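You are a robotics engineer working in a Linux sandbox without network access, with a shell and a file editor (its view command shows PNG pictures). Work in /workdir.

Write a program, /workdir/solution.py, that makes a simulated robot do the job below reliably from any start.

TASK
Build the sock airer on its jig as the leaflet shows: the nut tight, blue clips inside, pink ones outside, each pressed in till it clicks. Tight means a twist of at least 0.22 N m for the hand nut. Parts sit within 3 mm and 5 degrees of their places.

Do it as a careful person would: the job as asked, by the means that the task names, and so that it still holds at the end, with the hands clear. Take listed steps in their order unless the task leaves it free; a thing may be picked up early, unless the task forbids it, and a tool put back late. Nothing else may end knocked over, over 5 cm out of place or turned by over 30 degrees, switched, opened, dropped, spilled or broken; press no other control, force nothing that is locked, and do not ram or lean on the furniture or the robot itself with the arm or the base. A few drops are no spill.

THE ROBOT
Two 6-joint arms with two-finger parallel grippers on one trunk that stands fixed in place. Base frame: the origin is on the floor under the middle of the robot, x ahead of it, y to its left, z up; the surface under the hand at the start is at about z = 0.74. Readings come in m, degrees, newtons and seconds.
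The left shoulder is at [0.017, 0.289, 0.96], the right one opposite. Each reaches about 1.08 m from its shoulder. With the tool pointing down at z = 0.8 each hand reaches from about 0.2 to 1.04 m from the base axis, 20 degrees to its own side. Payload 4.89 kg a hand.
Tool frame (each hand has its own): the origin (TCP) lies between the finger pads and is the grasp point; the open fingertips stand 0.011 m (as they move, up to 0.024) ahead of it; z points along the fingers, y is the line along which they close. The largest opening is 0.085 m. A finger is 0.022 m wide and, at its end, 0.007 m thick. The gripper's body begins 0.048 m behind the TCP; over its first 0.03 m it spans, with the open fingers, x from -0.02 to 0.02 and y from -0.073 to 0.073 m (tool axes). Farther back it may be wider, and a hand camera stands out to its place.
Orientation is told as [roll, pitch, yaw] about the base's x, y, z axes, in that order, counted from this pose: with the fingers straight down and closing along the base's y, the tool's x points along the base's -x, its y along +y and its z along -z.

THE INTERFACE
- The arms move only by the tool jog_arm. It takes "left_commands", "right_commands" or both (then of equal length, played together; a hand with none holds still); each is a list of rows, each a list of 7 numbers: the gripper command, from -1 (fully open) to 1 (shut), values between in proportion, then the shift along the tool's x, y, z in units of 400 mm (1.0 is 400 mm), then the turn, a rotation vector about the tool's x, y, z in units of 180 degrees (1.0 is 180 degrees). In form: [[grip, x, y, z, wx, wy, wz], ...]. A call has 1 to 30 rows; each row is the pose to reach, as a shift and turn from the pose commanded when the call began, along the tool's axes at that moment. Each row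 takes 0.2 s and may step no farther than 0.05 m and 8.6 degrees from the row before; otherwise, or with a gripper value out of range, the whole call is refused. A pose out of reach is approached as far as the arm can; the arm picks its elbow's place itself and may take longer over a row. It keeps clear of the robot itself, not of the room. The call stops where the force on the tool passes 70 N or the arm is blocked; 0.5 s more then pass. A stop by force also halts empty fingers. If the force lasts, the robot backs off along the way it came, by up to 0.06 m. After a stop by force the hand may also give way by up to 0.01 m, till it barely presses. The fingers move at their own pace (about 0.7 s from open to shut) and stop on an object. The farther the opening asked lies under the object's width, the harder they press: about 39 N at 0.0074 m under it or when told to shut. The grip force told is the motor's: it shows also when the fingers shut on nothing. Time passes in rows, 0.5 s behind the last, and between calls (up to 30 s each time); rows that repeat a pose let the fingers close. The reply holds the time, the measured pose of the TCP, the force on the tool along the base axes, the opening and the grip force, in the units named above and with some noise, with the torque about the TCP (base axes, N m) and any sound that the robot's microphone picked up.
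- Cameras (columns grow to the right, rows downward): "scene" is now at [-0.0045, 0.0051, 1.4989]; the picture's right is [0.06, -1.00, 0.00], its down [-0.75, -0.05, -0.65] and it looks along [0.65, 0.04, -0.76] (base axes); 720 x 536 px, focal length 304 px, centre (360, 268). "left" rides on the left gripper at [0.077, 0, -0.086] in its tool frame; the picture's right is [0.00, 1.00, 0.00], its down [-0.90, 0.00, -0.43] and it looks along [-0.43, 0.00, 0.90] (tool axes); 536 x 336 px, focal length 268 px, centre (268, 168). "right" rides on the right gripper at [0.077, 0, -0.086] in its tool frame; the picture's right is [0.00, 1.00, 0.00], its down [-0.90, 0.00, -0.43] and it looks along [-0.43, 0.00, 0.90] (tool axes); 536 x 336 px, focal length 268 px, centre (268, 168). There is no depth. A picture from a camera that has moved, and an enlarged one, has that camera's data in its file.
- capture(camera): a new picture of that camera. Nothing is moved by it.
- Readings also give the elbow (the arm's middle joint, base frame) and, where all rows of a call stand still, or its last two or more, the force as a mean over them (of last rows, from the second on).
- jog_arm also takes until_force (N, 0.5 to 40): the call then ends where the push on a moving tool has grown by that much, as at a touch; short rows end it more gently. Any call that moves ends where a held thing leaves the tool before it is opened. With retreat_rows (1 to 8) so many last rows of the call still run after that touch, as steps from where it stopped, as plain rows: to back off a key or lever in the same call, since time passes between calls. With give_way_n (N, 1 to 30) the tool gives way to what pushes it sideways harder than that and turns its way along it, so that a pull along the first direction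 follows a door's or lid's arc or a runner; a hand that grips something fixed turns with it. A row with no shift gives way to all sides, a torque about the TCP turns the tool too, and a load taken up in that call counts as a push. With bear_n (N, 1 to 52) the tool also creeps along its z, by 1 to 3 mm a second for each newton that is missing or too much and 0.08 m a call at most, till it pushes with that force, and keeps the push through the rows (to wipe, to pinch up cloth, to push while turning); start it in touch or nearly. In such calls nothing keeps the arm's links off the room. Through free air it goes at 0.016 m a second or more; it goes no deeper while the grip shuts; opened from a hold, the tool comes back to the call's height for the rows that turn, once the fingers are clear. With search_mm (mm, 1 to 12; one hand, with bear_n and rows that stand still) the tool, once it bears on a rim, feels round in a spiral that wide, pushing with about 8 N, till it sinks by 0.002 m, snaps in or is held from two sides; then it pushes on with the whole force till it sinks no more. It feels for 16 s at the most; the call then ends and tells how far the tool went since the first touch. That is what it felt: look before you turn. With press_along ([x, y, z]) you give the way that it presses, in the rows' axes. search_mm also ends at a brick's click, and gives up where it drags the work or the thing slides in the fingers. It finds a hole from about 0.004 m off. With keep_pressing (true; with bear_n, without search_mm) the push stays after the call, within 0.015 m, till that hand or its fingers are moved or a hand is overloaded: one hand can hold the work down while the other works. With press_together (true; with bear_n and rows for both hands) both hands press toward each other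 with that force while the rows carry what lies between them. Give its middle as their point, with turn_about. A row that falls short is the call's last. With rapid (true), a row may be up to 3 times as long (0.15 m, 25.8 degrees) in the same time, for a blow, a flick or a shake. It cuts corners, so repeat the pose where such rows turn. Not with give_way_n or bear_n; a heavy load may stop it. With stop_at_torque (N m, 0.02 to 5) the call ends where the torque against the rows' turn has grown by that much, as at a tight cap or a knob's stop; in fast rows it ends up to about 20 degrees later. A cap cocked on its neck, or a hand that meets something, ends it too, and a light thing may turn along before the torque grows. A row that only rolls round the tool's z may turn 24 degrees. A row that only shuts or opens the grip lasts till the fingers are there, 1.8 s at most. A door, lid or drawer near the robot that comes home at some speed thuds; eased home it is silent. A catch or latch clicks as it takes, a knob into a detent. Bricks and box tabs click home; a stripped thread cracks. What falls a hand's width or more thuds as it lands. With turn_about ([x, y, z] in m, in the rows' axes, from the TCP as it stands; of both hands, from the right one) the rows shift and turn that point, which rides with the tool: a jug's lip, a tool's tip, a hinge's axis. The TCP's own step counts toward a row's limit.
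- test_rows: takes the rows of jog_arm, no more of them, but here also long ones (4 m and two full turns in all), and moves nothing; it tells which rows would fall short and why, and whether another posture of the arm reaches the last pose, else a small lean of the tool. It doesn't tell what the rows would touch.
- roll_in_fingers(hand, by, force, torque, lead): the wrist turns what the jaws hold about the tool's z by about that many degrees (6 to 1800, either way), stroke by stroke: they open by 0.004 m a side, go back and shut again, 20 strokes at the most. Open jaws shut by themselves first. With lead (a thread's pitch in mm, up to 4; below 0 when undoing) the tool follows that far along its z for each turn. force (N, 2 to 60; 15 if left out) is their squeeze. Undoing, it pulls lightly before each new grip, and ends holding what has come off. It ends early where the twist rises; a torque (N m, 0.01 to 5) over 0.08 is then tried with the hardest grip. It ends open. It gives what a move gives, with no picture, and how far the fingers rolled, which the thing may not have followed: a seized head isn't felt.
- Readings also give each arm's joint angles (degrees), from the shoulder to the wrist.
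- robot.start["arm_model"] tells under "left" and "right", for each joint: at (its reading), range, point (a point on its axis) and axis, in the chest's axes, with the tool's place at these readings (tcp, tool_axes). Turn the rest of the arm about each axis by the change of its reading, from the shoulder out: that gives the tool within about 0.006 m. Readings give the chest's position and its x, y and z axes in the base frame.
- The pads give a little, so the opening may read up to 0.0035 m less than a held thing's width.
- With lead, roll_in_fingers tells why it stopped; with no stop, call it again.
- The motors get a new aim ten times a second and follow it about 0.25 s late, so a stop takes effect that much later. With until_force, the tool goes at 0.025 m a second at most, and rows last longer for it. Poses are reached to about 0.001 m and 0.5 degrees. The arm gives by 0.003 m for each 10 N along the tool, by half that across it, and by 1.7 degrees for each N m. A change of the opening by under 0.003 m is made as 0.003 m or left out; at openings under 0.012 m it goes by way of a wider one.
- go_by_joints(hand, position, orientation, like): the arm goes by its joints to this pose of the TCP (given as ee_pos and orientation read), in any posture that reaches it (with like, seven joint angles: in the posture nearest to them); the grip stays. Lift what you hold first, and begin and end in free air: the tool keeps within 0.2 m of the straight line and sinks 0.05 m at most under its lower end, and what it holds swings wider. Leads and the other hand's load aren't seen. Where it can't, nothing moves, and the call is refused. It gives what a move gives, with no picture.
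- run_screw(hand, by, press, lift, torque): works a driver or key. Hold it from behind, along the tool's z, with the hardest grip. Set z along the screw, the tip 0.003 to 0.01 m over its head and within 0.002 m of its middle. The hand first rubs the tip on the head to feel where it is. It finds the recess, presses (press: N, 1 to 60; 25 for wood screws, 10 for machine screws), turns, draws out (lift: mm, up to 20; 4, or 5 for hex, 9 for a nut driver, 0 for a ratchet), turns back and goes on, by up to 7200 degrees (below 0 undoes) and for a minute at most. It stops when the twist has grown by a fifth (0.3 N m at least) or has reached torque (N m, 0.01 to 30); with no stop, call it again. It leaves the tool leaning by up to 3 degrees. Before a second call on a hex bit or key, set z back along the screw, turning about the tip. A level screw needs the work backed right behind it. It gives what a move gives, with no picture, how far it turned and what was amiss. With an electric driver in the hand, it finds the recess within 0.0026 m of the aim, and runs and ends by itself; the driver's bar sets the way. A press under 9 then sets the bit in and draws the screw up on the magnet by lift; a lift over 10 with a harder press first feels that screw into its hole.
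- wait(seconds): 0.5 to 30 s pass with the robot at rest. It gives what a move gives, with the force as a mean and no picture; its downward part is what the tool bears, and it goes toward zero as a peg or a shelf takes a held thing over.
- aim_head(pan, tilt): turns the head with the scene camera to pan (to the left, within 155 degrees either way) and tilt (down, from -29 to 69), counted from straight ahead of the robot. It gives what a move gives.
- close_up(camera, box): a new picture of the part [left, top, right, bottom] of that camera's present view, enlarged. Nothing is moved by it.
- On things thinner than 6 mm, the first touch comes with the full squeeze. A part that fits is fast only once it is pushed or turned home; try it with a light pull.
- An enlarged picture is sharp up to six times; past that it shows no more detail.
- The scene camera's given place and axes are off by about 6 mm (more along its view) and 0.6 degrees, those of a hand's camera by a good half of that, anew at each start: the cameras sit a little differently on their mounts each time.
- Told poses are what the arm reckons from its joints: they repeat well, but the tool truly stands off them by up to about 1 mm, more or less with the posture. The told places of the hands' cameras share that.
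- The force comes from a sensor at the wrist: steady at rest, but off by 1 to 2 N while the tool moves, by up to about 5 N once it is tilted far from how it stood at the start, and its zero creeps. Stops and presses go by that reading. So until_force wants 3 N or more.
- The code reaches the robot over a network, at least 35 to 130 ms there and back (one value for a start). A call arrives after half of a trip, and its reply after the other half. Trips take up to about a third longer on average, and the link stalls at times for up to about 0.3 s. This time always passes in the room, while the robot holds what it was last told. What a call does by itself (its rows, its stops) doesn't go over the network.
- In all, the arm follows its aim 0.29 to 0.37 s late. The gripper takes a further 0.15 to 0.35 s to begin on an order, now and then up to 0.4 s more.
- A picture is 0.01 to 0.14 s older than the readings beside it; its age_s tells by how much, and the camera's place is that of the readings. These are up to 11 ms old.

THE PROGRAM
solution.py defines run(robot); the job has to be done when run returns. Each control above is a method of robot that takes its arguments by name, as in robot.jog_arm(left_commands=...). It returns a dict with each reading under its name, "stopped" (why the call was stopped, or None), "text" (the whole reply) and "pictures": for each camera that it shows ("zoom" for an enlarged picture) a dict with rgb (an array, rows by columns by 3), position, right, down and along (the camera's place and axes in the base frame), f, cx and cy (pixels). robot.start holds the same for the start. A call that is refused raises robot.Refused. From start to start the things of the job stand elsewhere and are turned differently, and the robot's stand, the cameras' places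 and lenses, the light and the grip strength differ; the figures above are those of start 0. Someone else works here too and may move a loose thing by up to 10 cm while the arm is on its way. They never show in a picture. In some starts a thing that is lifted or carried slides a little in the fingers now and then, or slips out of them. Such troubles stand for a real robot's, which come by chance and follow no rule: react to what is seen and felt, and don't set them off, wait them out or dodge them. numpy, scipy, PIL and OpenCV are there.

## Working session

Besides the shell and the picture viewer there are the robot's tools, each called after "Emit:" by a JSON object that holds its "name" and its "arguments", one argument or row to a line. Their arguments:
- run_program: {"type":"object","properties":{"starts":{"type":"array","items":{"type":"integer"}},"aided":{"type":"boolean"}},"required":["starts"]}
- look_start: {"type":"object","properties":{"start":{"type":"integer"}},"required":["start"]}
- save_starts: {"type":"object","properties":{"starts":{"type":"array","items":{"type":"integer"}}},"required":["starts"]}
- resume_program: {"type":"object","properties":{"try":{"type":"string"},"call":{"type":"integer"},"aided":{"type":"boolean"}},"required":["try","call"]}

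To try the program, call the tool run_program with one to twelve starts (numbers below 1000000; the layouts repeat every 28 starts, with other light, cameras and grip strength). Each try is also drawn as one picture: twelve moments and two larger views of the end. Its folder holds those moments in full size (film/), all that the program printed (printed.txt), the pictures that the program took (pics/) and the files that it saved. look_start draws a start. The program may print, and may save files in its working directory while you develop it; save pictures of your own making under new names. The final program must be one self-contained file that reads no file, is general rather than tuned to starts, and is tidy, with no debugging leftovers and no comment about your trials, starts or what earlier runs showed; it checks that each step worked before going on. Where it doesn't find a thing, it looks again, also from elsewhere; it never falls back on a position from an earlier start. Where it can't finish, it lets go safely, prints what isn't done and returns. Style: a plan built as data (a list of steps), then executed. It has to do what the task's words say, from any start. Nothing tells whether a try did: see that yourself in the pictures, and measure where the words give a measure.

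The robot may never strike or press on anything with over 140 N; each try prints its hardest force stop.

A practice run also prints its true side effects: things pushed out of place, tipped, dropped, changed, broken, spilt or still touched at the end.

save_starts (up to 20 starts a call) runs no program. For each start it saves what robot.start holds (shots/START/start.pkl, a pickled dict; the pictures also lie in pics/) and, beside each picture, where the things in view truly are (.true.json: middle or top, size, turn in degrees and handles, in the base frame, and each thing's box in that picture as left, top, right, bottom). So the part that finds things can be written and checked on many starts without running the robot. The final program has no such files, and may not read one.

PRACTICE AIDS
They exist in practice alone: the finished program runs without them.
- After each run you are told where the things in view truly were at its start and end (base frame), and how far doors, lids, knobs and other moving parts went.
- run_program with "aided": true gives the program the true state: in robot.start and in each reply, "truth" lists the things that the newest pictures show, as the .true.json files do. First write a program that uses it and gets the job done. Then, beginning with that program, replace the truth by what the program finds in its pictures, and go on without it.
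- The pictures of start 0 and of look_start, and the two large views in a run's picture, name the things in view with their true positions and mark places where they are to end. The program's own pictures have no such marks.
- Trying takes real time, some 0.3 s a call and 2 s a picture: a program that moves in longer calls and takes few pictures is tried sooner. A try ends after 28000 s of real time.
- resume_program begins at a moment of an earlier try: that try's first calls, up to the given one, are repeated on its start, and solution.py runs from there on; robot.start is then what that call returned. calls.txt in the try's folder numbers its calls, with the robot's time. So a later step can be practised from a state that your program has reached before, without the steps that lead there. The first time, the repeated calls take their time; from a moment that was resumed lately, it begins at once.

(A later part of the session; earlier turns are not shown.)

```bash
cd /workdir && cat src/50_parts.py src/80_plan.py; cat dev/lib.py dev/resume.sh dev/try_on.py dev/build.sh dev/debug.py; cat tmp/t33.py
```

```text
# ---------------------------------------------------------------- finding the parts

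COUNTS = {(CLIP, "pink"): 6, (CLIP, "blue"): 6, (NUT, "yellow"): 1, (ARM, "green"): 6}
FOOTPRINTS = {  # length, width and level of the patch that a lying thing makes, and the height of its top
    ARM: (0.124, 0.017, 0.008, ARM_HEIGHT),
    NUT: (0.066, 0.066, 0.004, NUT_HEIGHT),
    BOARD: (0.144, 0.180, 0.014, BOARD_HEIGHT),
}


def patches(bench, view, shape, colour, least=0.5):
    """Rough poses of the things of this kind that lie on the table."""
    length, width, level, top = FOOTPRINTS[shape]
    plan = view.plan(colour, bench.table + level)
    return [pose((x, y, bench.table + top)) @ turn("z", yaw) for x, y, yaw in spot_patches(plan, length, width, least)]


def locate(view, shape, colour, T):
    """From a rough pose, that of a thing which is shifted or turned on its ground, and the share of its edges seen."""
    play = play_on(T[2, :3], 20, 10)
    if shape is BOARD:
        T = view.best_of(shape, colour, spread(T, span(12, 3), span(12, 3), yaws=span(6, 2)), 3 * MM)
    T, seen = fit([view], shape, colour, T, play, 5 * MM)
    if shape is ARM and tilt_of(T) < 1:
        guesses = [view.best_of(shape, colour, spread(T @ turn("z", yaw), span(45, 1)), 1 * MM) for yaw in (0, 180)]
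        T, seen = best_seen(fit([view], shape, colour, guess, play, 1.8 * MM) for guess in guesses)
    if shape is CLIP and 0.2 < seen < 0.6:  # sides that are seen at a graze mirror the ground
        T, seen = fit([view], shape, None, T, play, 1.8 * MM)
    return T, seen


def stands_at(view, colour, T):
    """Whether the view shows a clip of this colour at this pose."""
    return lookup(view.mask(colour), view.project(apply(T, CLIP_HEAD))[None]).mean() > 0.5


def under_jig(bench, place):
    return hidden(place[None], place + UP, JIG.solids_at(bench.jig.pose))[0]


def pointings_for(bench, place):
    """Five ways to look at a place: from above and from all round or, under the jig, from low down outside."""
    if under_jig(bench, place):
        return [leaning(50, bearing(bench.jig.pose[:3, 3] - place) + swing) for swing in (0, 25, 50, -25, -50)]
    return [-UP] + [leaning(35, heading) for heading in range(0, 360, 90)]


def round_jig(bench, radius, heading):
    """A place just over the table, so far from the jig's axis."""
    return apply(pose((*bench.jig.pose[:2, 3], bench.table + 0.012)) @ turn("z", heading), (radius, 0, 0))


def look_at(bench, place, pointing, distance=0.32, reach=None):
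    """A hand's view of a place, enlarged to this reach round it if one is given."""
    ring, hand = np.c_[polygon(1, 8), np.zeros(8)], bench.nearer_hand(place)
    bench.go(hand, bench.viewpoint(hand, place + 0.05 * ring, distance, pointing=pointing))
    hand.grip(FULL_OPENING)
    return hand.snap(None if reach is None else place + reach * ring)


def find_posts(bench):
    """Looks under the jig for its posts."""
    place = round_jig(bench, 0.1, 180)
    view = look_at(bench, place, pointings_for(bench, place)[0]).behind(bench.solids())
    wood = view.mask("wood")

    def share(T):
        points = apply(T, POSTS.edges[:, :3])
        return np.average(lookup(wood, view.project(points)[None])[0], weights=view.shows(points) + 1e-9)

    T = max(spread(bench.jig.pose, yaws=range(90)), key=share)
    if share(T) < 0.5:
        raise Trouble("the jig's posts are not made out")
    bench.parts.append(Part(POSTS, None, T, fixed=True))


def standing_clips(bench):
    return [part for colour in CLIP_HOLES for part in bench.loose(CLIP, colour) if not part.fallen]


def take_stock(bench, view, shape, colour):
    """Brings the list up to date with the things of this kind that a view shows lying ready."""
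    view = view.behind(bench.solids([part for part in bench.parts if not part.fixed]))
    for T in patches(bench, view, shape, colour):
        T, seen = locate(view, shape, colour, T)
        new, olds = Part(shape, colour, T), bench.loose(shape, colour)
        if seen < 0.6 or view.shows(new.points).mean() < (0.75 if shape is BOARD else 0.55):
            continue
        if all(apart(old.pose, T)[0] > 0.012 for old in olds):
            bench.ground = cv2.convexHull(np.float32([*bench.ground, *new.points[:, :2]]))[:, 0]
            bench.parts = [part for part in bench.parts if shape is ARM or part not in olds] + [new]
            if shape is BOARD:
                bench.parts = [part for part in bench.parts if part not in standing_clips(bench)]
                bench.parts += [Part(CLIP, tint, seat) for seat in T @ BOARD_SEATS for tint in CLIP_HOLES
                                if stands_at(view, tint, seat)]
        elif shape is BOARD:
            change = max((T @ turn("z", yaw) @ inv(olds[0].pose) for yaw in (0, 180)), key=np.trace)
            for part in olds + standing_clips(bench):
                part.pose = change @ part.pose


def accounted_for(bench, colour, margin):
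    """Solids round the known parts of this colour."""
    return [solid for part in bench.parts if part.colour == colour for solid in part.shape.solids_at(part.pose, margin)]


def strays(bench, view, colour, margin):
    """The places, on the table or on the jig, at which a view shows this colour though no known part is there."""
    view, eye = view.behind(bench.solids(bench.parts) + accounted_for(bench, colour, margin)), view.camera[:3, 3]
    for x, y in spot_blotches(view.plan(colour, bench.table + 0.008)):
        place = np.array([[x, y, bench.table + 0.008]])
        if hidden(place, eye, JIG.solids_at(bench.jig.pose))[0]:
            place = view.on_level(view.project(place), bench.jig.pose[2, 3] + 0.008)
        yield place[0]


def carve(bench, views, colour, place):
    """The points of the largest unknown lump round a place that has this colour from all sides."""
    levels = np.arange(bench.table + 0.002, bench.table + 0.16, 0.003) - place[2]
    grid = place + np.stack(np.meshgrid(span(0.1, 0.003), span(0.1, 0.003), levels), -1)
    points, known = grid.reshape(-1, 3), accounted_for(bench, colour, 2 * MM)
    coloured = np.array([lookup(view.mask(colour), view.project(grid.reshape(-1, len(levels), 3))).ravel() > 0.5
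                         for view in views])
    votes, likely = np.zeros(len(points)), np.flatnonzero(coloured.sum(0) >= 2)
    for view, has in zip(views, coloured[:, likely]):
        explained = hidden(view.on_level(view.project(points[likely]), bench.table), view.camera[:3, 3], known)
        votes[likely] += view.shows(points[likely]) * np.where(has, ~explained, -len(views))
    labels, count = ndimage.label((votes >= 2).reshape(grid.shape[:3]), np.ones((3, 3, 3)))
    return grid[labels == np.bincount(labels.ravel())[1:].argmax() + 1] if count else points[:0]


def principal_pose(points):
    """A pose in the middle of the points, with x along their length."""
    axes = np.linalg.svd(points - points.mean(0), full_matrices=False)[2].T
    axes[:, 2] = np.cross(axes[:, 0], axes[:, 1])
    return pose(axes @ np.percentile(points @ axes, (2, 98), axis=0).mean(0), axes)


def ribbed_face(views, T):
    """The pose of an arm that lies at T or the other way up, told by its ribs where they show clear of its outline."""
    def ribs_seen(view, face):
        def clear(points):
            pixels, outline = (view.project(apply(face, each)) for each in (points, ARM.edges[:, :3]))
            return (np.linalg.norm(pixels[:, None] - outline, axis=2) > 4).all(1)

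        found = view.match(RIBS, "green", face, 0.3 * MM)
        near = np.abs(view.misses(found, face)) < 1.5
        return clear(found[0][near]).sum() - 0.2 * clear(view.edges(RIBS, face)[0]).sum()

    return max((T @ face for face in ARM_FACES), key=lambda face: sum(ribs_seen(view, face) for view in views))


def make_out(views, shape, colour, lump):
    """The pose, in any posture, of the part that makes this lump, and the share of its edges seen."""
    seen_as, own, found = principal_pose(lump), inv(principal_pose(shape.edges[:, :3])), []
    clearest = max(views, key=lambda view: view.shows(lump).sum() * np.ptp(view.project(lump), axis=0).max())
    for end, roll in itertools.product((0, 180), range(0, 180, 30)):
        poses = spread(seen_as @ turn("YX", (end, roll)), span(30, 1), span(4, 2), span(4, 2)) @ own
        T, _ = fit(views, shape, colour, clearest.best_of(shape, colour, poses, 1.5 * MM), [20] * 6, 6 * MM)
        found.append(fit(views, shape, colour, T, [20] * 6, 3 * MM))
    T, seen = best_seen(each for each in found if apply(each[0], shape.points)[:, 2].min() > lump[:, 2].min() - 0.012)
    return ribbed_face(views, T) if shape is ARM and seen else T, seen


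def examine(bench, shape, colour, place):
    """Looks at a place from five sides for a part that has come to lie there."""
    views = [look_at(bench, place, pointing, 0.26, 0.09).behind(bench.solids(margin=1 * MM))
             for pointing in pointings_for(bench, place)]
    lump = carve(bench, views, colour, place)
    T, seen = make_out(views, shape, colour, lump) if len(lump) > 30 else (None, 0)
    if seen > 0.6:
        part = Part(shape, colour, levelled(T) if tilt_of(T) < 3 else T)
        height = T[2, 3] - bench.table - (BOARD_HEIGHT + CLIP_HEIGHT if shape is CLIP else FOOTPRINTS[shape][3])
        part.fallen = tilt_of(T) >= 3 or abs(height) > 3 * MM
        part.pose = part.pose if part.fallen else raised(part.pose, -height)
        bench.parts.append(part)


def places_to_look(bench, shape, colour):
    """Where a part went missing, where the head sees this colour, round and under the jig, all over the table."""
    level = bench.table + 0.012
    yield from (np.r_[place, level] for place in bench.lost[:2])
    view = bench.head_view()
    if shape is CLIP:
        boards = patches(bench, view.behind(JIG.solids_at(bench.jig.pose)), BOARD, "wood", 0.25)
        yield from (T[:3, 3] for T in boards[:2])
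    for place in strays(bench, view, colour, 0.015):
        if all(np.linalg.norm(part.points - place, axis=1).min() > 0.025 for part in bench.loose(shape, colour)):
            yield place
    yield from (round_jig(bench, 0.23, heading) for heading in (0, 50, -50, 100, -100, 150, -150))
    yield from (round_jig(bench, 0.09, heading) for heading in (-70, -120, 180, 120, 70))
    yield from np.array(list(itertools.product((0.5, 0.8), (0.5, 0.25, -0.25, -0.5), [level])))


def search(bench, shape, colour, anyhow):
    """Looks about until all parts of this kind are known: lying ready, or anyhow. Returns whether they are."""
    def missing():
        return sum((part.shape, part.colour) == (shape, colour) for part in bench.parts) < COUNTS[shape, colour]

    places = places_to_look(bench, shape, colour)
    while missing():
        place = next(places, None)
        if place is None:
            return False
        with contextlib.suppress(NoWay):
            view = look_at(bench, place, pointings_for(bench, place)[0])
            if not under_jig(bench, place):
                for kind in ((BOARD, "wood"), (NUT, "yellow"), (ARM, "green"))[:2 if anyhow else 3]:
                    take_stock(bench, view, *kind)
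            for spot in strays(bench, view, colour, 4 * MM) if anyhow else ():
                if missing():
                    examine(bench, shape, colour, spot)
    return True


def find_parts(bench):
    for shape, colour in COUNTS:
        if not (search(bench, shape, colour, False) or search(bench, shape, colour, True)):
            raise Trouble(f"a {colour} {shape.name} is not to be found")


# ---------------------------------------------------------------- the plan

PLAN = (
    [("find the jig", find_jig)]
    + [(f"calibrate the {side} camera", calibrate, side) for side in ("left", "right")]
    + [("measure the leaflet", measure_leaflet), ("find the parts", find_parts), ("find the jig's posts", find_posts)]
    + [(f"fit arm {slot + 1}", fit_arm, slot) for slot in range(6)]
    + [("start the nut", start_nut), ("tighten the nut", tighten_nut), ("measure the arms", survey)]
    + [(f"fit {colour} clip {slot + 1}", fit_clip, colour, slot) for colour in ("blue", "pink") for slot in range(6)]
    + [("straighten the arms", straighten), ("check the clips", check_clips)]
)
ATTEMPTS = 8


def recover(bench):
    """After a trouble: notes a part that a hand has lost, and puts aside one that it still holds."""
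    for hand in bench.hands:
        hand.pause()
        if hand.load and holds(hand):
            put_aside(bench, hand)
        if hand.load:
            hand.load.pose = (hand.load.pose + hand.load_pose) / 2
            bench.forget(hand.load)
            hand.load = None


def attempt(bench, name, action, *arguments):
    """Tries a step once; returns whether it worked."""
    try:
        action(bench, *arguments)
    except Trouble as trouble:
        print(f"{name}: {trouble}")
        return False
    return True


def clear_hands(bench):
    for hand in bench.hands:
        bench.park(hand)


def run(robot):
    bench = Bench(robot)
    for number, step in enumerate(PLAN):
        for _ in range(ATTEMPTS):
            if attempt(bench, *step):
                break
            any(attempt(bench, "free the hands", recover) for _ in range(ATTEMPTS))
        else:
            attempt(bench, "clear the hands", clear_hands)
            print("Not done:", ", ".join(step[0] for step in PLAN[number:]))
            return
    attempt(bench, "clear the hands", clear_hands)
    print("The airer is built.")
# offline access to the program's pieces
import glob, json, pickle, cv2, numpy as np
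np.set_printoptions(suppress=True, precision=3, linewidth=200)
exec(compile(''.join(open(f).read() for f in sorted(glob.glob('/workdir/src/*.py'))), 'src', 'exec'))
def load_pic(path):
    path = path.replace('.png', '').replace('.json', '')
    j = json.load(open(path + '.json'))
    j['rgb'] = cv2.imread(path + '.png')[..., ::-1].copy()
    return j
def fmt(T):
    return '[%.1f %.1f %.1f | %.2f %.2f %.2f]' % (*(T[:3, 3] * 1000), *Rotation.from_matrix(T[:3, :3]).as_euler('xyz', degrees=True))
def load_fits(run):
    F = pickle.load(open(f'/workdir/runs/{run}/fits.pkl', 'rb'))
    return {f['n']: f for f in F}
def view_of(f):
    p = f['picture']
    if 'rgb' not in p: p['rgb'] = cv2.imdecode(p['png'], 1)[..., ::-1].copy()
    v = View(p, f['grey'], f['camera'], f['blockers']); v.picture = p
    return v
SHAPES = {s.name: s for s in list(globals().values()) if isinstance(s, Shape)}
def draw(v, items, scale=2, gain=None):
    rgb = v.picture['rgb']
    gain = gain or min(3, 200 / np.percentile(rgb, 97))
    im = cv2.resize((rgb[..., ::-1] * gain).clip(0, 255).astype(np.uint8), None, fx=scale, fy=scale, interpolation=cv2.INTER_CUBIC)
    for shape, T, col in items:
        pts = v.edges(shape, T)[0]
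        if len(pts):
            for u in (v.project(apply(T, pts)) + 0.5) * scale - 0.5:
                cv2.circle(im, tuple(np.round(u * 8).astype(int)), 6, col, -1, cv2.LINE_AA, 3)
    return im
import io, zlib, types
def load_bench(run, call):
    cls = dict(Grasp=Grasp, Bench=Bench, Hand=Hand, Part=Part, View=View, **{'S' + n: s for n, s in SHAPES.items()})
    class U(pickle.Unpickler):
        def persistent_load(self, k):
            return None if k == 'robot' else np.zeros(k[1], np.float32) if isinstance(k, tuple) else cls[k]
    return U(io.BytesIO(zlib.decompress(pickle.load(open(f'/workdir/runs/{run}/checkpoints.pkl', 'rb'))[call][1]))).load()
def matched(v, S, col, T, k=1.1, tol=0.4):
    im = draw(v, [], k)
    for u in (v.project(apply(T, v.edges(S, T)[0])) + .5) * k - .5: cv2.circle(im, tuple(u.round().astype(int)), 1, (255, 0, 0), -1)
    M = v.match(S, col, T, 0.5 * MM); d = v.misses(M, T); sc = v.scale(T[:3, 3])
    for u, e in zip((M[1] + .5) * k - .5, d): cv2.circle(im, tuple(u.round().astype(int)), 1, (0, 255, 0) if abs(e) < max(1.2, tol * MM * sc) else (0, 0, 255), -1)
    return im
def sheet(ims, cols):
    ims = list(ims)
    while len(ims) % cols: ims.append(ims[0] * 0)
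    cv2.imwrite('/workdir/tmp/a.png', np.vstack([np.hstack(ims[k:k + cols]) for k in range(0, len(ims), cols)]))
#!/bin/sh
# resume.sh run call try-file
cd /workdir && dev/build.sh $3 && python - <<EOF
import pickle,base64
c=pickle.load(open('runs/$1/checkpoints.pkl','rb'))[$2]
open('solution.py','a').write('\nCKPT_CALL=$2\nCKPT_LABEL=%r\nCKPT=%r\n'%(c[0],base64.b64encode(c[1])))
print(c[0])
EOF


def run(robot):
    bench = restore(robot); bench.board_shoved = getattr(bench, 'board_shoved', False)
    first = [s[0] for s in PLAN].index(CKPT_LABEL)
    for step in PLAN[first:first + STEPS]:
        for _ in range(4):
            if attempt(bench, *step): break
            attempt(bench, "free the hands", recover)
        else: return
STEPS = 2
#!/bin/sh
# build.sh [try-file] : development build
cd /workdir && cat src/*.py $1 dev/debug.py > solution.py && python -m py_compile solution.py && python -m pyflakes solution.py 2>/dev/null | head


# ---- development hooks
import pickle, time, warnings
warnings.filterwarnings('ignore', 'Gimbal')
np.set_printoptions(suppress=True, precision=2, linewidth=200)
DBG = dict(n=0, views=[], fits=[], quiet=False)
_log = open('log.txt', 'w')
def log(*a):
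    print(*a, file=_log); _log.flush()
def fmt(T):
    return '[%.1f %.1f %.1f | %.2f %.2f %.2f]' % (*(T[:3, 3] * 1000), *Rotation.from_matrix(T[:3, :3]).as_euler('xyz', degrees=True))
_vinit = View.__init__
def _init(self, picture, *a, **k):
    _vinit(self, picture, *a, **k); self.picture = picture
View.__init__ = _init
_fit = fit
def fit(views, shape, colour, T, play, *a, **k):
    R, seen = _fit(views, shape, colour, T, play, *a, **k)
    if len(views) > 1: return R, seen
    _record(views[0], shape, colour, T, play, a, k, R, seen)
    return R, seen
def _record(self, shape, colour, T, play, a, k, R, seen):
    DBG['n'] += 1
    pts = self.edges(shape, R)[0]
    log('  fit', DBG['n'], shape.name, colour, fmt(R), 'seen %.2f of %d' % (seen, len(pts)), 'f %.0f' % self.f)
    if not any(v is self.picture for v in DBG['views']): DBG['views'].append(self.picture)
    DBG['fits'].append(dict(n=DBG['n'], picture=self.picture, grey=self.grey, camera=self.camera, blockers=self.blockers, shape=shape.name, colour=colour, T=T, play=play, a=a, k=k, R=R, seen=seen))
_make_out = make_out
def make_out(views, shape, colour, lump):
    R, seen = _make_out(views, shape, colour, lump)
    if R is None:
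        log('MAKE_OUT nothing', len(lump)); return R, seen
    log('MAKE_OUT', shape.name, len(lump), fmt(principal_pose(lump)), '->', fmt(R), 'seen %.2f' % seen)
    for v in views: _record(v, shape, colour, R, None, (), {}, R, seen)
    near(R[:3, 3])
    return R, seen
def near(p):
    for t in DBG.get('truth') or []:
        if np.linalg.norm(np.subtract(t['centre'], p)) < 0.045: log('   TRUTH', t['name'], t['centre'], t['yaw'], 'tilt', t.get('tilt'), t['foot_top_z'])
_play = Hand.play
def _play2(self, path, **o):
    r = _play(self, path, **o)
    if DBG['quiet'] and not r: return r
    extra = [l for l in self.reading['text'].split('\n') if not l.startswith(('t:', 'left_', 'right_', 'left j', 'right j', 'chest', 'head'))]
    log('    t%.1f' % self.reading['t'], self.name[0], len(path), o or '', self.read('ee_pos'), self.read('orientation'), 'F', self.read('ft_force'), 'w', self.read('grip_width'), self.read('finger_force'), ' | '.join(extra)[:400].replace("the force on the tool changed by as much as was asked; the commanded pose now lies on the row's line, as far along as the tool got", 'touch'))
    return r
Hand.play = _play2
_settle = Hand.settle
def _settle2(self, goal, key=(0, 0, 0)):
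    n = self.robot.calls; DBG['quiet'] = True
    try: _settle(self, goal, key)
    finally: DBG['quiet'] = False
    log('    settle x%d' % (self.robot.calls - n), self.read('ee_pos'), self.read('orientation'), 'key err', 1000 * (apply(self.pose, key) - apply(goal, key)), 'ang %.2f' % apart(self.pose, goal)[1])
Hand.settle = _settle2
_solve = solve_mount
def solve_mount(views, poses, level=None):
    j, m = _solve(views, poses, level); log('MOUNT jig', fmt(j), 'err', fmt(inv(CAMERA_MOUNT) @ m), len(views)); return j, m
def _wrap(name, before=None, after=None):
    f = globals()[name]
    def g(*a, **k):
        if before: log(name.upper(), before(*a, **k))
        r = f(*a, **k)
        if after: log(name.upper(), '->', after(r, *a, **k))
        return r
    globals()[name] = g
_wrap('take_stock', after=lambda r, b, v, *a: ' '.join('%s%d' % (c[0] + s.name[0], len(b.loose(s, c))) for s, c in [*COUNTS, (BOARD, 'wood')]))
def fmt_grasp(g):
    return 'cost %.0f %s %s at %s tool %s hold %s rolls %.0f %.0f spare %.3f %.3f' % (g.cost, g.hand.name, g.part, fmt(g.part.pose), fmt(g.tool @ DOWNWARD), fmt(g.hold @ DOWNWARD), g.hand.roll(g.tool), g.hand.roll(g.goal @ inv(g.hold)), g.hand.spare_reach(g.tool), g.hand.spare_reach(g.goal @ inv(g.hold)))
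_wrap('choose_grasp', after=lambda r, *a, **k: r and fmt_grasp(r) + ('' if r.final else (' STAGED OFFER ' if r.for_other else ' STAGED ') + fmt(r.goal)) + (' WAY %s' % r.way if r.way[2] < .99 else ''))
_wrap('drag', before=lambda b, p: fmt(p.pose), after=lambda r, b, p: '%s %s' % (r, fmt(p.pose)))
_wrap('shove_board', before=lambda b, p: fmt(p.pose), after=lambda r, b, p: r)
_wrap('hand_over', before=lambda *a: '', after=lambda r, *a: fmt_grasp(r))
_wrap('find_posts', after=lambda r, b: fmt(b.parts[-1].pose))
_wrap('skews', after=lambda r, b: r * 1000)
_wrap('put_aside', before=lambda b, h: str(h.load))
_wrap('press_home', before=lambda b, c: str(c))
_wrap('examine', before=lambda b, s, c, p: '%s %s' % (c, p * 1000))
_wrap('measure_leaflet', before=lambda b: b.leaflet is not None and fmt(b.leaflet), after=lambda r, b: '%s %s' % (b.leaflet is not None and fmt(b.leaflet), b.doubt))
_wrap('carve', after=lambda r, *a: len(r))
_wrap('lookout', after=lambda r, b, h, base, over, m: 1000 * apply(inv(over), r[:3, 3]))
_wrap('measure_hold', before=None, after=lambda r, h, *a: fmt(h.hold @ DOWNWARD) + ' key %s' % (apply(h.hold, h.load.shape.key) * 1000))
_wrap('pick', after=lambda r, b, g: 'moved' if not g.hand.load else fmt(g.hand.hold @ DOWNWARD) + ' key %s' % (apply(g.hand.hold, g.part.shape.key) * 1000))
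_wrap('line_up', after=lambda r, b, h, base, seat, *a: 'in seat frame %s key err %s' % (fmt(inv(base.pose @ seat) @ h.pose @ h.hold), 1000 * (apply(inv(base.pose @ seat) @ h.pose @ h.hold, h.load.shape.key) - h.load.shape.key)))
_wrap('engage', after=lambda r, b, h, base, seat, *a: fmt(inv(base.pose @ seat) @ h.pose @ h.hold))
_wrap('survey', after=lambda r, b: 'hub %.2f ' % np.mean([bearing(apply(inv(b.home @ SLOTS[k]) @ b.built['arm', k].pose, ARM.key)) for k in range(6)]) + ' '.join('(x%.1f y%.1f a%.1f)' % (*(1000 * (apply(inv(b.home @ arm_seat(k)) @ b.built['arm', k].pose, (.051, 0, 0)) - (.051, 0, 0)))[:2], bearing((inv(b.home @ arm_seat(k)) @ b.built['arm', k].pose)[:3, 0])) for k in range(6)))
def odd():
    for t in DBG.get('truth') or []:
        if t.get('tilt', 0) > 2 or .748 < t['foot_top_z'][0] < .816 or t['foot_top_z'][0] > .823: log('   TRUTH', t['name'], t['centre'], t['yaw'], 'tilt', t.get('tilt'), t['foot_top_z'])
_tinit = Trouble.__init__
def _t2(self, *a):
    _tinit(self, *a); log('TROUBLE', *a); odd()
Trouble.__init__ = _t2
import io, zlib, base64
_CK = {}
_CLS = dict(Grasp=Grasp, Bench=Bench, Hand=Hand, Part=Part, View=View, **{'S' + s.name: s for s in list(globals().values()) if isinstance(s, Shape)})
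class _Robot:
    def __init__(self, robot): self._r = robot; self.calls = globals().get('CKPT_CALL', 0)
    def __getattr__(self, name):
        f = getattr(self._r, name)
        if name in ('start', 'Refused'): return f
        def g(**k):
            self.calls += 1
            r = f(**k)
            if name not in ('jog_arm', 'capture', 'close_up', 'wait', 'aim_head'):
                log('    CALL', name, k, ' | '.join(l for l in r['text'].split('\n') if not l.startswith(('t:', 'left_', 'right_', 'left j', 'right j', 'chest', 'head'))), *[r.get(k.get('hand', 'left') + '_' + w) for w in ('ee_pos', 'orientation', 'ft_force', 'wrist_torque', 'grip_width')])
            if r.get('truth'): DBG['truth'] = r['truth']
            return r
        return g
def checkpoint(bench, label):
    class P(pickle.Pickler):
        def persistent_id(self, o):
            if isinstance(o, _Robot): return 'robot'
            if isinstance(o, np.ndarray) and o.size > 100000: return ('zeros', o.shape)
            for k, v in _CLS.items():
                if v is o: return k
    f = io.BytesIO(); P(f, protocol=2).dump(bench)
    _CK[bench.robot.calls] = (label, zlib.compress(f.getvalue())); log('CHECKPOINT', bench.robot.calls, label)
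    pickle.dump(_CK, open('checkpoints.pkl', 'wb'))
def restore(robot):
    class U(pickle.Unpickler):
        def persistent_load(self, k):
            return robot if k == 'robot' else np.zeros(k[1], np.float32) if isinstance(k, tuple) else _CLS[k]
    bench = U(io.BytesIO(zlib.decompress(base64.b64decode(CKPT)))).load()
    r = robot.wait(seconds=0.5)
    for h in bench.hands: h.reading = r
    return bench
def final_truth(robot):
    b = DBG.get('bench')
    if not (b and DBG.get('truth') and b.home is not None): return
    robot.capture(camera='scene')
    rows = []
    for t in DBG['truth']:
        p = apply(inv(b.home), t['centre']); k = int(np.round(bearing(p) / 60)) % 6
        q = apply(inv(SLOTS[k]), p) * 1000; yaw = (t['yaw'] - bearing((b.home @ SLOTS[k])[:3, 0]) + 90) % 180 - 90
        rows.append((t['name'], round(q[0] / 20), k, '%s%d(%.0f %.1f %.0f y%.0f t%s)' % (t['name'][-4:].strip(), k, *q, yaw, t.get('tilt', 0))))
    log('FINAL', ' '.join(r[-1] for r in sorted(rows)))
def _step(name, action):
    def g(b, *a):
        DBG['bench'] = b
        checkpoint(b, name); return action(b, *a)
    return g
PLAN = [(s[0], _step(s[0], globals()[s[1].__name__]), *s[2:]) for s in PLAN]
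_run = run
def run(robot):
    robot = _Robot(robot)
    t0 = time.time(); c0 = time.process_time()
    try:
        _run(robot)
        final_truth(robot)
    except Exception as e:
        import traceback; log(traceback.format_exc()); print('CRASH', repr(e))
    finally:
        log('REAL %.0f s, cpu %.0f s' % (time.time() - t0, time.process_time() - c0))
        for p in DBG['views']:
            if 'png' not in p: p['png'] = cv2.imencode('.jpg', p['rgb'][..., ::-1], [cv2.IMWRITE_JPEG_QUALITY, 96, cv2.IMWRITE_JPEG_SAMPLING_FACTOR, cv2.IMWRITE_JPEG_SAMPLING_FACTOR_444])[1]
        slim = {id(p): {k: v for k, v in p.items() if k != 'rgb'} for p in DBG['views']}
        pickle.dump([dict(f, picture=slim[id(f['picture'])], blockers=[b.astype(np.float32) for b in f['blockers']]) for f in DBG['fits']], open('fits.pkl', 'wb'))
exec(open('/workdir/dev/lib.py').read())
import time,sys
class Stop(Exception): pass
def come_near(bench,hand,T,way,d): print('   DRAG',hand.name,fmt(T@DOWNWARD),way, fmt(sys._getframe(1).f_locals['goal'])); raise Stop
Hand.grip=lambda *a:None
b=load_bench('031_start4',473)
part=[p for p in b.loose(CLIP,'pink')][0]
t=time.time()
try: print(drag(b,part))
except Stop: pass
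print(time.time()-t)
```

```bash
cd /workdir && for s in 97 89 104; do echo == $s; grep -n "CHECKPOINT\|SHOVE\|TROUBLE\|CHOOSE_GRASP\|DRAG" runs/039_start$s/log.txt | tail -32 | cut -c1-260; done
```

```text
== 97
634:SHOVE_BOARD -> False
635:TROUBLE no hand can take the blue clip to its place
636:CHECKPOINT 410 fit blue clip 6
637:CHOOSE_GRASP -> None
638:CHOOSE_GRASP -> None
639:SHOVE_BOARD [664.1 -115.8 808.7 | 0.00 0.00 -27.38]
640:SHOVE_BOARD -> False
641:TROUBLE no hand can take the blue clip to its place
642:CHECKPOINT 412 fit blue clip 6
643:CHOOSE_GRASP -> None
644:CHOOSE_GRASP -> None
645:SHOVE_BOARD [664.1 -115.8 808.7 | 0.00 0.00 -27.38]
646:SHOVE_BOARD -> False
647:TROUBLE no hand can take the blue clip to its place
648:CHECKPOINT 414 fit blue clip 6
649:CHOOSE_GRASP -> None
650:CHOOSE_GRASP -> None
651:SHOVE_BOARD [664.1 -115.8 808.7 | 0.00 0.00 -27.38]
652:SHOVE_BOARD -> False
653:TROUBLE no hand can take the blue clip to its place
654:CHECKPOINT 416 fit blue clip 6
655:CHOOSE_GRASP -> None
656:CHOOSE_GRASP -> None
657:SHOVE_BOARD [664.1 -115.8 808.7 | 0.00 0.00 -27.38]
658:SHOVE_BOARD -> False
659:TROUBLE no hand can take the blue clip to its place
660:CHECKPOINT 418 fit blue clip 6
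661:CHOOSE_GRASP -> None
662:CHOOSE_GRASP -> None
663:SHOVE_BOARD [664.1 -115.8 808.7 | 0.00 0.00 -27.38]
664:SHOVE_BOARD -> False
665:TROUBLE no hand can take the blue clip to its place
== 89
1020:SHOVE_BOARD -> False
1021:TROUBLE no hand can take the blue clip to its place
1022:CHECKPOINT 818 fit blue clip 6
1023:CHOOSE_GRASP -> None
1024:CHOOSE_GRASP -> None
1025:SHOVE_BOARD [716.7 -151.9 809.8 | 0.00 0.00 -35.51]
1026:SHOVE_BOARD -> False
1027:TROUBLE no hand can take the blue clip to its place
1028:CHECKPOINT 820 fit blue clip 6
1029:CHOOSE_GRASP -> None
1030:CHOOSE_GRASP -> None
1031:SHOVE_BOARD [716.7 -151.9 809.8 | 0.00 0.00 -35.51]
1032:SHOVE_BOARD -> False
1033:TROUBLE no hand can take the blue clip to its place
1034:CHECKPOINT 822 fit blue clip 6
1035:CHOOSE_GRASP -> None
1036:CHOOSE_GRASP -> None
1037:SHOVE_BOARD [716.7 -151.9 809.8 | 0.00 0.00 -35.51]
1038:SHOVE_BOARD -> False
1039:TROUBLE no hand can take the blue clip to its place
1040:CHECKPOINT 824 fit blue clip 6
1041:CHOOSE_GRASP -> None
1042:CHOOSE_GRASP -> None
1043:SHOVE_BOARD [716.7 -151.9 809.8 | 0.00 0.00 -35.51]
1044:SHOVE_BOARD -> False
1045:TROUBLE no hand can take the blue clip to its place
1046:CHECKPOINT 826 fit blue clip 6
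1047:CHOOSE_GRASP -> None
1048:CHOOSE_GRASP -> None
1049:SHOVE_BOARD [716.7 -151.9 809.8 | 0.00 0.00 -35.51]
1050:SHOVE_BOARD -> False
1051:TROUBLE no hand can take the blue clip to its place
== 104
966:DRAG -> False [827.9 100.0 746.6 | -101.47 20.94 -3.63]
967:TROUBLE no hand can take the pink clip to its place
969:CHECKPOINT 630 fit pink clip 6
970:CHOOSE_GRASP -> None
971:CHOOSE_GRASP -> None
972:DRAG [827.9 100.0 746.6 | -101.47 20.94 -3.63]
973:DRAG -> False [827.9 100.0 746.6 | -101.47 20.94 -3.63]
974:TROUBLE no hand can take the pink clip to its place
976:CHECKPOINT 632 fit pink clip 6
977:CHOOSE_GRASP -> None
978:CHOOSE_GRASP -> None
979:DRAG [827.9 100.0 746.6 | -101.47 20.94 -3.63]
980:DRAG -> False [827.9 100.0 746.6 | -101.47 20.94 -3.63]
981:TROUBLE no hand can take the pink clip to its place
983:CHECKPOINT 634 fit pink clip 6
984:CHOOSE_GRASP -> None
985:CHOOSE_GRASP -> None
986:DRAG [827.9 100.0 746.6 | -101.47 20.94 -3.63]
987:DRAG -> False [827.9 100.0 746.6 | -101.47 20.94 -3.63]
988:TROUBLE no hand can take the pink clip to its place
990:CHECKPOINT 636 fit pink clip 6
991:CHOOSE_GRASP -> None
992:CHOOSE_GRASP -> None
993:DRAG [827.9 100.0 746.6 | -101.47 20.94 -3.63]
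994:DRAG -> False [827.9 100.0 746.6 | -101.47 20.94 -3.63]
995:TROUBLE no hand can take the pink clip to its place
997:CHECKPOINT 638 fit pink clip 6
998:CHOOSE_GRASP -> None
999:CHOOSE_GRASP -> None
1000:DRAG [827.9 100.0 746.6 | -101.47 20.94 -3.63]
1001:DRAG -> False [827.9 100.0 746.6 | -101.47 20.94 -3.63]
1002:TROUBLE no hand can take the pink clip to its place
```

```bash
cd /workdir && cat src/30_hand.py src/70_steps.py
```

```text
# ---------------------------------------------------------------- the robot

DOWNWARD = turn("y", 180)
CAMERA_MOUNT = pose((0.077, 0, -0.086)) @ turn("y", -25.49) @ turn("z", 90)
GAZE = np.array([-0.225, 0, 0.974])  # a line of sight, in the tool's axes, that is clear of the fingers
FULL_OPENING, FINGERTIP = 0.085, 0.0245
ROLL_LIMIT = 171
POSE_STEP, TURN_STEP = 1 * MM, 0.5  # the arm takes its aim in these steps
ROW_UNITS = (0.4, 0.4, 0.4, 180, 180, 180)


class Hand:
    """One arm with its gripper and camera."""

    def __init__(self, robot, name):
        self.robot, self.name, self.reading = robot, name, robot.start
        self.opening, self.heard = FULL_OPENING, ""
        self.load = self.hold = None  # the part in the fingers, and its pose in the tool's axes
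        self.mount, self.grey = CAMERA_MOUNT, grey_of(robot.start["pictures"][name])
        self.field = View(robot.start["pictures"][name], self.grey)
        model = robot.start["arm_model"][name]
        point, axis, tcp = np.array(model["point"]), np.array(model["axis"]), np.array(model["tcp"])
        self.shoulder = point[0] + robot.start["chest position"]
        self.upper_arm = np.linalg.norm(np.cross(point[3] - point[1], axis[1]))
        self.forearm = np.linalg.norm(np.cross(point[4] - point[3], axis[1]))
        self.tool_length = abs((tcp - point[5]) @ axis[6])
        self.wrist_length = abs((tcp - point[5]) @ axis[5])
        self.offset = (point[5] - point[0]) @ axis[1]
        self.rest = pose((0.36, 0.6 * np.sign(self.shoulder[1]), 1.08)) @ DOWNWARD

    def read(self, what):
        return self.reading[f"{self.name}_{what}"]

    @property
    def pose(self):
        return pose(self.read("ee_pos")) @ turn("xyz", self.read("orientation")) @ DOWNWARD

    @property
    def width(self):
        return self.read("grip_width")

    @property
    def load_pose(self):
        return self.pose @ self.hold

    # Kinematics

    def wrist(self, position, pointing):
        """The wrist's two centres, the axis between them and the normal of the arm's plane."""
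        outer = position - self.tool_length * pointing
        x, y, _ = outer - self.shoulder
        heading = np.arctan2(y, x) - np.arcsin(np.clip(self.offset / np.hypot(x, y), -1, 1))
        normal = np.array([-np.sin(heading), np.cos(heading), 0])
        axis = unit(np.cross(pointing, normal))
        return outer, outer - self.wrist_length * axis, axis, normal

    def roll(self, T):
        axis = self.wrist(T[:3, 3], T[:3, 2])[2]
        return np.degrees(np.arctan2(-T[:3, 1] @ axis, -T[:3, 0] @ axis))

    def posed(self, position, pointing, roll):
        axis = self.wrist(position, pointing)[2]
        return pose(position, np.c_[-axis, np.cross(axis, pointing), pointing]) @ nudge((0, 0, 0, 0, 0, -roll))

    def spare_reach(self, T):
        _, inner, _, normal = self.wrist(T[:3, 3], T[:3, 2])
        length = np.linalg.norm(inner - self.offset * normal - self.shoulder)
        return min(self.upper_arm + self.forearm - 8 * MM - length, length - 0.2)

    def reaches(self, T, spare=0.0):
        return self.spare_reach(T) >= spare and abs(self.roll(T)) < ROLL_LIMIT - 500 * spare

    def body(self, T, width):
        """Balls that fill the fingers, the gripper, its camera and the wrist."""
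        half = width / MM / 2
        side = [(x, half + 3.5, 18.5, 6) for x in (-5, 5)] + [(x, half + 7, z, 7.5) for x in (-5, 5) for z in (10, -4)]
        side += [(0, half + 17, -27, 15), (0, half + 26, -44, 16), (0, 0.4 * half + 44, -68, 19), (0, 25, -92, 22)]
        middle = [(0, 0, -70, 23), (83, 0, -99, 21), (55, 0, -114, 14), (-43, 0, -101, 26)]
        middle += [(0, 0, z, 45) for z in (-128, -165, -205)]
        balls = np.array(side + [(x, -y, z, r) for x, y, z, r in side] + middle) * MM
        outer, inner, _, normal = self.wrist(T[:3, 3], T[:3, 2])
        joints = [outer, inner] + [inner - k * self.offset * normal for k in (0.5, 1, 1.3)]
        joints += [joints[3] + k * (self.shoulder - joints[3]) for k in (0.12, 0.24)]
        return np.vstack([balls_at(T, balls), np.c_[joints, np.full(len(joints), 0.065)]])

    def solids(self, T, width):
        """What the other hand has to keep clear of."""
        return self.blockers(T, width) + [prism(rectangle(-70, 105, -70, 70), -310, -78, T)]

    def line(self, start, goal, step):
        """Poses from start to goal, with the wrist rolling the way that its range allows."""
        rolls = self.roll(start), self.roll(goal)
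        count = max(1, int(np.ceil(apart(start, goal)[0] / step)), int(abs(rolls[1] - rolls[0]) / 8))
        while True:
            path = [self.posed(start[:3, 3] * (1 - k) + goal[:3, 3] * k, unit(start[:3, 2] * (1 - k) + goal[:3, 2] * k),
                               rolls[0] * (1 - k) + rolls[1] * k) for k in np.linspace(0, 1, count + 1)]
            widest = max(apart(a, b)[1] for a, b in zip(path, path[1:]))
            if widest < 7.8 or count > 200:
                return path[1:]
            count = int(count * widest / 7.8) + 1

    # Motion

    def order(self, control, **arguments):
        """Calls one of the robot's controls and notes what was heard; returns why it stopped early, or None."""
        try:
            self.reading = control(**arguments)
        except self.robot.Refused as refusal:
            raise Trouble(f"the robot refused an order: {refusal}")
        self.heard += "".join(line for line in self.reading["text"].splitlines() if line.startswith("heard"))
        return self.reading["stopped"]

    def play(self, path, **options):
        """Runs through the poses; returns why the arm stopped early, or None."""
        grip = float(np.clip(1 - 2 * self.opening / FULL_OPENING, -1, 1))
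        for first in range(0, len(path), 30):
            rows = [[grip, *(twist(inv(self.pose) @ T) / ROW_UNITS).tolist()] for T in path[first:first + 30]]
            if self.order(self.robot.jog_arm, **{f"{self.name}_commands": rows}, **options):
                return self.reading["stopped"]
        return None

    def follow(self, path):
        stopped = self.play(path)
        distance, angle = apart(self.pose, path[-1])
        if stopped:
            raise Trouble(stopped)
        if np.linalg.norm(self.read("ft_force")) > 25:
            self.ease(path[-1])
            raise Trouble(f"the {self.name} hand has met something")
        if distance > 0.012 or angle > 3:
            raise Trouble(f"the {self.name} hand did not get where it was sent")

    def ease(self, aim):
        """Takes back the way by which something keeps the tool from its aim, so that it presses no longer."""
        self.play([moved(self.pose, (self.pose - aim)[:3, 3])] * 2)

    def move(self, goal, step=0.02):
        if not self.reaches(goal, -4 * MM):
            raise Trouble(f"a pose is out of the {self.name} hand's reach")
        self.follow(self.line(self.pose, goal, step))

    def settle(self, goal, key=(0, 0, 0)):
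        """Brings the key point (in the tool's axes) as near to its place as the arm's steps allow."""
        target = apply(goal, key)
        for _ in range(4):
            here = self.pose
            nearest = np.round(twist(goal @ inv(here))[3:] / TURN_STEP)
            options = []
            for extra in itertools.product((0, -1, 1), repeat=3):
                T = pose(here[:3, 3], nudge(np.r_[0, 0, 0, (nearest + extra) * TURN_STEP])[:3, :3] @ here[:3, :3])
                options.append(pose(np.round((target - apply(T, key)) / POSE_STEP) * POSE_STEP) @ T)

            def cost(T):
                return np.linalg.norm((apply(T, key) - target) * (1, 1, 0.3)) + 0.5 * MM * apart(T, goal)[1] ** 2

            best = min(options, key=cost)
            if cost(here) < cost(best) + 0.2 * MM:
                return
            self.move(best)

    def feel(self, way, force, step=2 * MM):
        """Shifts the tool until it meets this force, and leaves it unloaded; returns whether it met anything."""
        count = max(1, int(np.ceil(np.linalg.norm(way) / step)))
        path = [pose(np.asarray(way) * k) @ self.pose for k in np.linspace(0, 1, min(count, 30) + 1)[1:]]
        if self.play(path, until_force=force):
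            return True
        if apart(self.pose, path[-1])[0] < 3 * MM:
            return False
        self.ease(path[-1])
        return True

    def grip(self, opening):
        if opening != self.opening:
            self.opening = opening
            self.play([self.pose] * 2)

    def pause(self):
        self.order(self.robot.wait, seconds=0.5)

    # Sight

    def blockers(self, T, width):
        """Solids for the fingers and the palm."""
        half = width / MM / 2
        tip = 25.5 - 13 * (half / 42.5) ** 3
        solids = [prism(rectangle(-21, 21, -70, 70), -90, -47, T)]
        for side in (T, T @ turn("z", 180)):
            solids += [prism(rectangle(-12, 12, half - 0.7, half + 15), -20, tip, side),
                       prism(rectangle(-17, 17, min(half + 0.6, 20), half + 45), -50, tip - 39, side)]
        return solids

    def outlook(self, T):
        """A view that tells what the camera would have in sight from this pose of the tool."""
        view = self.field.behind(self.blockers(T, self.width))
        view.camera = T @ self.mount
        return view

    def snap(self, points=None, margin=0.008):
        """A new view from the hand's camera, enlarged to these points if any are given."""
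        whole = self.outlook(self.pose)
        size = np.array(whole.image.shape[1::-1], float)
        zoom = 1.0
        if points is not None:
            pixels, room = whole.project(points), margin * whole.scale(points)[:, None]
            low, high = (pixels - room).min(0).clip(0, size), (pixels + room).max(0).clip(0, size)
            zoom = min(6.0, (size / np.maximum(high - low, 1)).min())
        if zoom < 1.1:
            picture = self.robot.capture(camera=self.name)["pictures"][self.name]
        else:
            corner = ((low + high - size / zoom) / 2).clip(0, size - size / zoom)
            box = np.r_[corner, corner + size / zoom].tolist()
            picture = self.robot.close_up(camera=self.name, box=box)["pictures"]["zoom"]
        return View(picture, self.grey, whole.camera, whole.blockers)


# ---------------------------------------------------------------- the steps

NUT_SEAT = shift(z=ARM_HEIGHT + NUT_HEIGHT)
NUT_TORQUE = 0.3  # N m, a safe margin over the 0.22 that is asked for


def arm_seat(slot):
    return SLOTS[slot] @ shift(PIN_RADIUS - PIN_HOLE, 0, ARM_HEIGHT)


def clip_seat(colour):
    return shift(CLIP_HOLES[colour], 0, CLIP_HEIGHT)


def fit_arm(bench, slot):
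    """Puts an arm on a pin of the hub."""
    seat = arm_seat(slot)
    hand, _ = fetch(bench, ARM, "green", bench.jig.pose @ seat)
    arm = hand.load
    engage(bench, hand, bench.jig, seat, PIN_HEIGHT, 7 * MM)
    release(hand)
    view = hand.snap(arm.points).behind(bench.solids([arm]))
    arm.pose, seen = fit([view], ARM, "green", bench.jig.pose @ seat, play_on(UP, 20, 10))
    if seen < 0.6 or apart(arm.pose, bench.jig.pose @ seat)[0] > 3 * MM:
        bench.forget(arm)
        raise Trouble("the arm does not lie in its place")
    arm.fixed, bench.built["arm", slot] = True, arm


def roll_nut(bench, hand, degrees):
    """Turns the nut between the fingers, lets go and measures its height; returns whether it met the torque."""
    nut, hand.load = bench.built["nut"], None
    stopped = hand.order(bench.robot.roll_in_fingers, hand=hand.name, by=degrees, lead=np.copysign(NUT_PITCH, degrees),
                         torque=NUT_TORQUE if degrees > 0 else 2 * NUT_TORQUE)
    hand.opening = hand.width
    hand.grip(NUT.width + SLACK)
    hand.move(raised(hand.pose, 0.04), 0.008)
    view = hand.snap(nut.points, 0.012)
    guess = view.best_of(NUT, "yellow", spread(bench.jig.pose @ NUT_SEAT, zs=range(-2, 16)), 1.5 * MM)
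    T, seen = fit([view], NUT, "yellow", guess, (2, 2, 5, 2, 2, 0.01), 4 * MM)
    if seen < 0.5:
        raise Trouble("the nut is not made out on the stud")
    nut.pose = T
    return "torque" in (stopped or "")


def start_nut(bench):
    """Sets the nut on the stud and gives it its first turn."""
    if "nut" not in bench.built:
        hand, way = fetch(bench, NUT, "yellow", bench.jig.pose @ NUT_SEAT)
        nut = hand.load
        engage(bench, hand, bench.jig, NUT_SEAT @ way, STUD_HEIGHT - ARM_HEIGHT, 3.5 * MM)
        nut.pose, nut.fixed, bench.built["nut"] = hand.load_pose, True, nut
        roll_nut(bench, hand, 360)


def reach_knob(bench):
    """Brings the open fingers round the knob of the nut on the stud; returns the hand."""
    foot = bench.built["nut"].pose[2, 3] - NUT.handle[2]
    place = np.r_[bench.jig.pose[:2, 3], foot + FINGERTIP + 3 * MM]
    hand = bench.nearer_hand(bench.home[:3, 3])
    over = hand.posed(place + UP * 0.04, -UP, 0)
    hand.grip(NUT.width + SLACK)
    bench.go(hand, over)
    hand.settle(over)
    hand.feel(-UP * 0.04, 5, 4 * MM)
    return hand


def tighten_nut(bench):
    """Runs the nut down on the arms until it takes the torque; one that sticks on the way is turned back."""
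    tight = any(roll_nut(bench, reach_knob(bench), 720) for _ in range(6))
    high = bench.built["nut"].pose[2, 3] - (bench.jig.pose @ NUT_SEAT)[2, 3]
    if tight and high > 2 * MM:
        roll_nut(bench, reach_knob(bench), -360)
    if not tight or high > 2 * MM:
        raise Trouble(f"the nut is {'stuck' if tight else 'loose'}, {high / MM:.0f} mm over the arms")


def measure_arm(bench, hand, slot):
    """Measures a built-in arm, and with it its clips; returns the view, or None if the arm is not made out."""
    arm, *clips = (bench.built[kind, slot] for kind in ("arm", *CLIP_HOLES) if (kind, slot) in bench.built)
    whole = hand.snap(np.vstack([part.points for part in (arm, *clips)]), 0.012)
    view = whole.behind(bench.solids([arm, bench.jig], 1 * MM))
    guess = view.best_of(ARM, "green", [bench.swung(arm.pose, angle) for angle in span(5, 0.25)], 1 * MM)
    T, seen = fit([view], ARM, "green", guess, KNOWN)
    if seen < 0.4:
        return None
    arm.pose = T
    for clip in clips:
        clip.pose = arm.pose @ clip_seat(clip.colour)
    return whole


def survey(bench):
    """Measures all arms from one place, above them or else to a side; returns a view of each."""
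    hand, points = bench.nearer_hand(bench.home[:3, 3]), np.vstack([part.points for part in bench.built.values()])
    for pointing in [-UP] + [leaning(15, heading) for heading in range(0, 360, 90)]:
        bench.go(hand, bench.viewpoint(hand, points, 0.44, pointing=pointing))
        hand.grip(FULL_OPENING)
        views = [measure_arm(bench, hand, slot) for slot in range(6)]
        if all(views):
            return views
    raise Trouble("an arm is not made out on the jig")


def clicked(hand):
    return "snap" in hand.heard or "click" in hand.heard


def press_till_click(hand, depth):
    for force in (24, 32, 40):
        if not clicked(hand):
            hand.feel(-UP * depth, force, 1 * MM)


def press_home(bench, clip):
    """Pushes on a clip with the shut fingertips, which can bear harder than a grip."""
    hand = bench.grasp.hand
    over, lowest = fingertip_on(clip.pose[:3, 3] + UP * 0.006, clip.pose @ inv(bench.grasp.hold))
    bench.go(hand, raised(over, 0.006))
    hand.grip(0)
    hand.settle(over, lowest)
    press_till_click(hand, 0.06)
    hand.move(raised(over, 0.01))
    if not clicked(hand):
        raise Trouble(f"the {clip} does not click")


def fit_clip(bench, colour, slot):
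    """Sets a clip in its hole and presses it till it clicks."""
    arm, seat = bench.built["arm", slot], clip_seat(colour)
    if (colour, slot) not in bench.built:
        hand, way = fetch(bench, CLIP, colour, arm.pose @ seat)
        clip, hand.heard = hand.load, ""
        engage(bench, hand, arm, seat @ way, CLIP_STUD, 5 * MM)
        press_till_click(hand, 0.028)
        release(hand)
        clip.pose = arm.pose @ seat @ way
        if not clicked(hand) and not confirm(bench, hand, clip):
            raise Trouble(f"the {clip} does not stand in its hole")
        clip.fixed, bench.built[colour, slot] = True, clip
    if not clicked(bench.grasp.hand):
        press_home(bench, bench.built[colour, slot])


def skews(bench):
    """How far each pink clip stands beside its place, midway between where the hub and the jig would have it."""
    survey(bench)
    view = bench.nearer_hand(bench.home[:3, 3]).snap(bench.jig.points, 0).behind(bench.solids([bench.jig], 1 * MM))
    hub, seen = fit([view], JIG, None, bench.home, play_on(UP, 2, 2))
    hub = hub if seen > 0.4 else bench.home
    hub = hub @ turn("z", bearing((inv(hub) @ bench.home)[:3, 0]) / 2)
    return np.array([(inv(hub @ SLOTS[slot]) @ bench.built["pink", slot].pose)[1, 3] for slot in range(6)])


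def push_aside(bench, clip, distance):
    """Pushes a built-in clip along its y with one of the open fingers, which swings its arm on the pin."""
    grasp = min(grasps(bench, clip, clip.pose, True), key=cost_of, default=None)
    if not grasp:
        raise Trouble(f"no hand gets at a {clip}")
    hand = grasp.hand
    hand.grip(grasp.width + SLACK)
    bench.go(hand, raised(grasp.tool, RISE))
    T, seen = locate(hand.snap(clip.points).behind(bench.solids([clip])), CLIP, clip.colour, clip.pose)
    around = pose((T if seen > 0.45 else clip.pose)[:3, 3], clip.pose[:3, :3]) @ inv(grasp.hold)
    hand.settle(raised(around, RISE))
    if not hand.feel(-UP * (RISE - 6 * MM), 5, 3 * MM):
        step = clip.pose[:3, 1] * (distance + np.copysign(hand.width - CLIP.width, distance) / 2)
        hand.settle(moved(around, step + UP * 6 * MM), (0, 0, 0.015))
        hand.move(raised(around, 6 * MM))
    hand.move(raised(around, RISE), 0.008)


def straighten(bench):
    """The hub has some play in the jig, so the nut leaves the arms askew on their pins: eases them into line."""
    for limit in np.linspace(1, 2, 16) * MM:
        slot, offset = max(enumerate(skews(bench)), key=lambda skew: abs(skew[1]))
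        if abs(offset) < limit:
            return
        push_aside(bench, bench.built["pink", slot], -offset)
    raise Trouble("the arms stay askew")


def check_clips(bench):
    """Looks whether each hole has its clip."""
    views = survey(bench)
    for colour, (slot, view) in itertools.product(CLIP_HOLES, enumerate(views)):
        clip = bench.built[colour, slot]
        in_sight = view.behind(bench.solids([clip], 3 * MM)).shows(apply(clip.pose, CLIP_HEAD)).all()
        if in_sight and not stands_at(view, colour, clip.pose):
            raise Trouble(f"a {clip} is not seen in its place")
```

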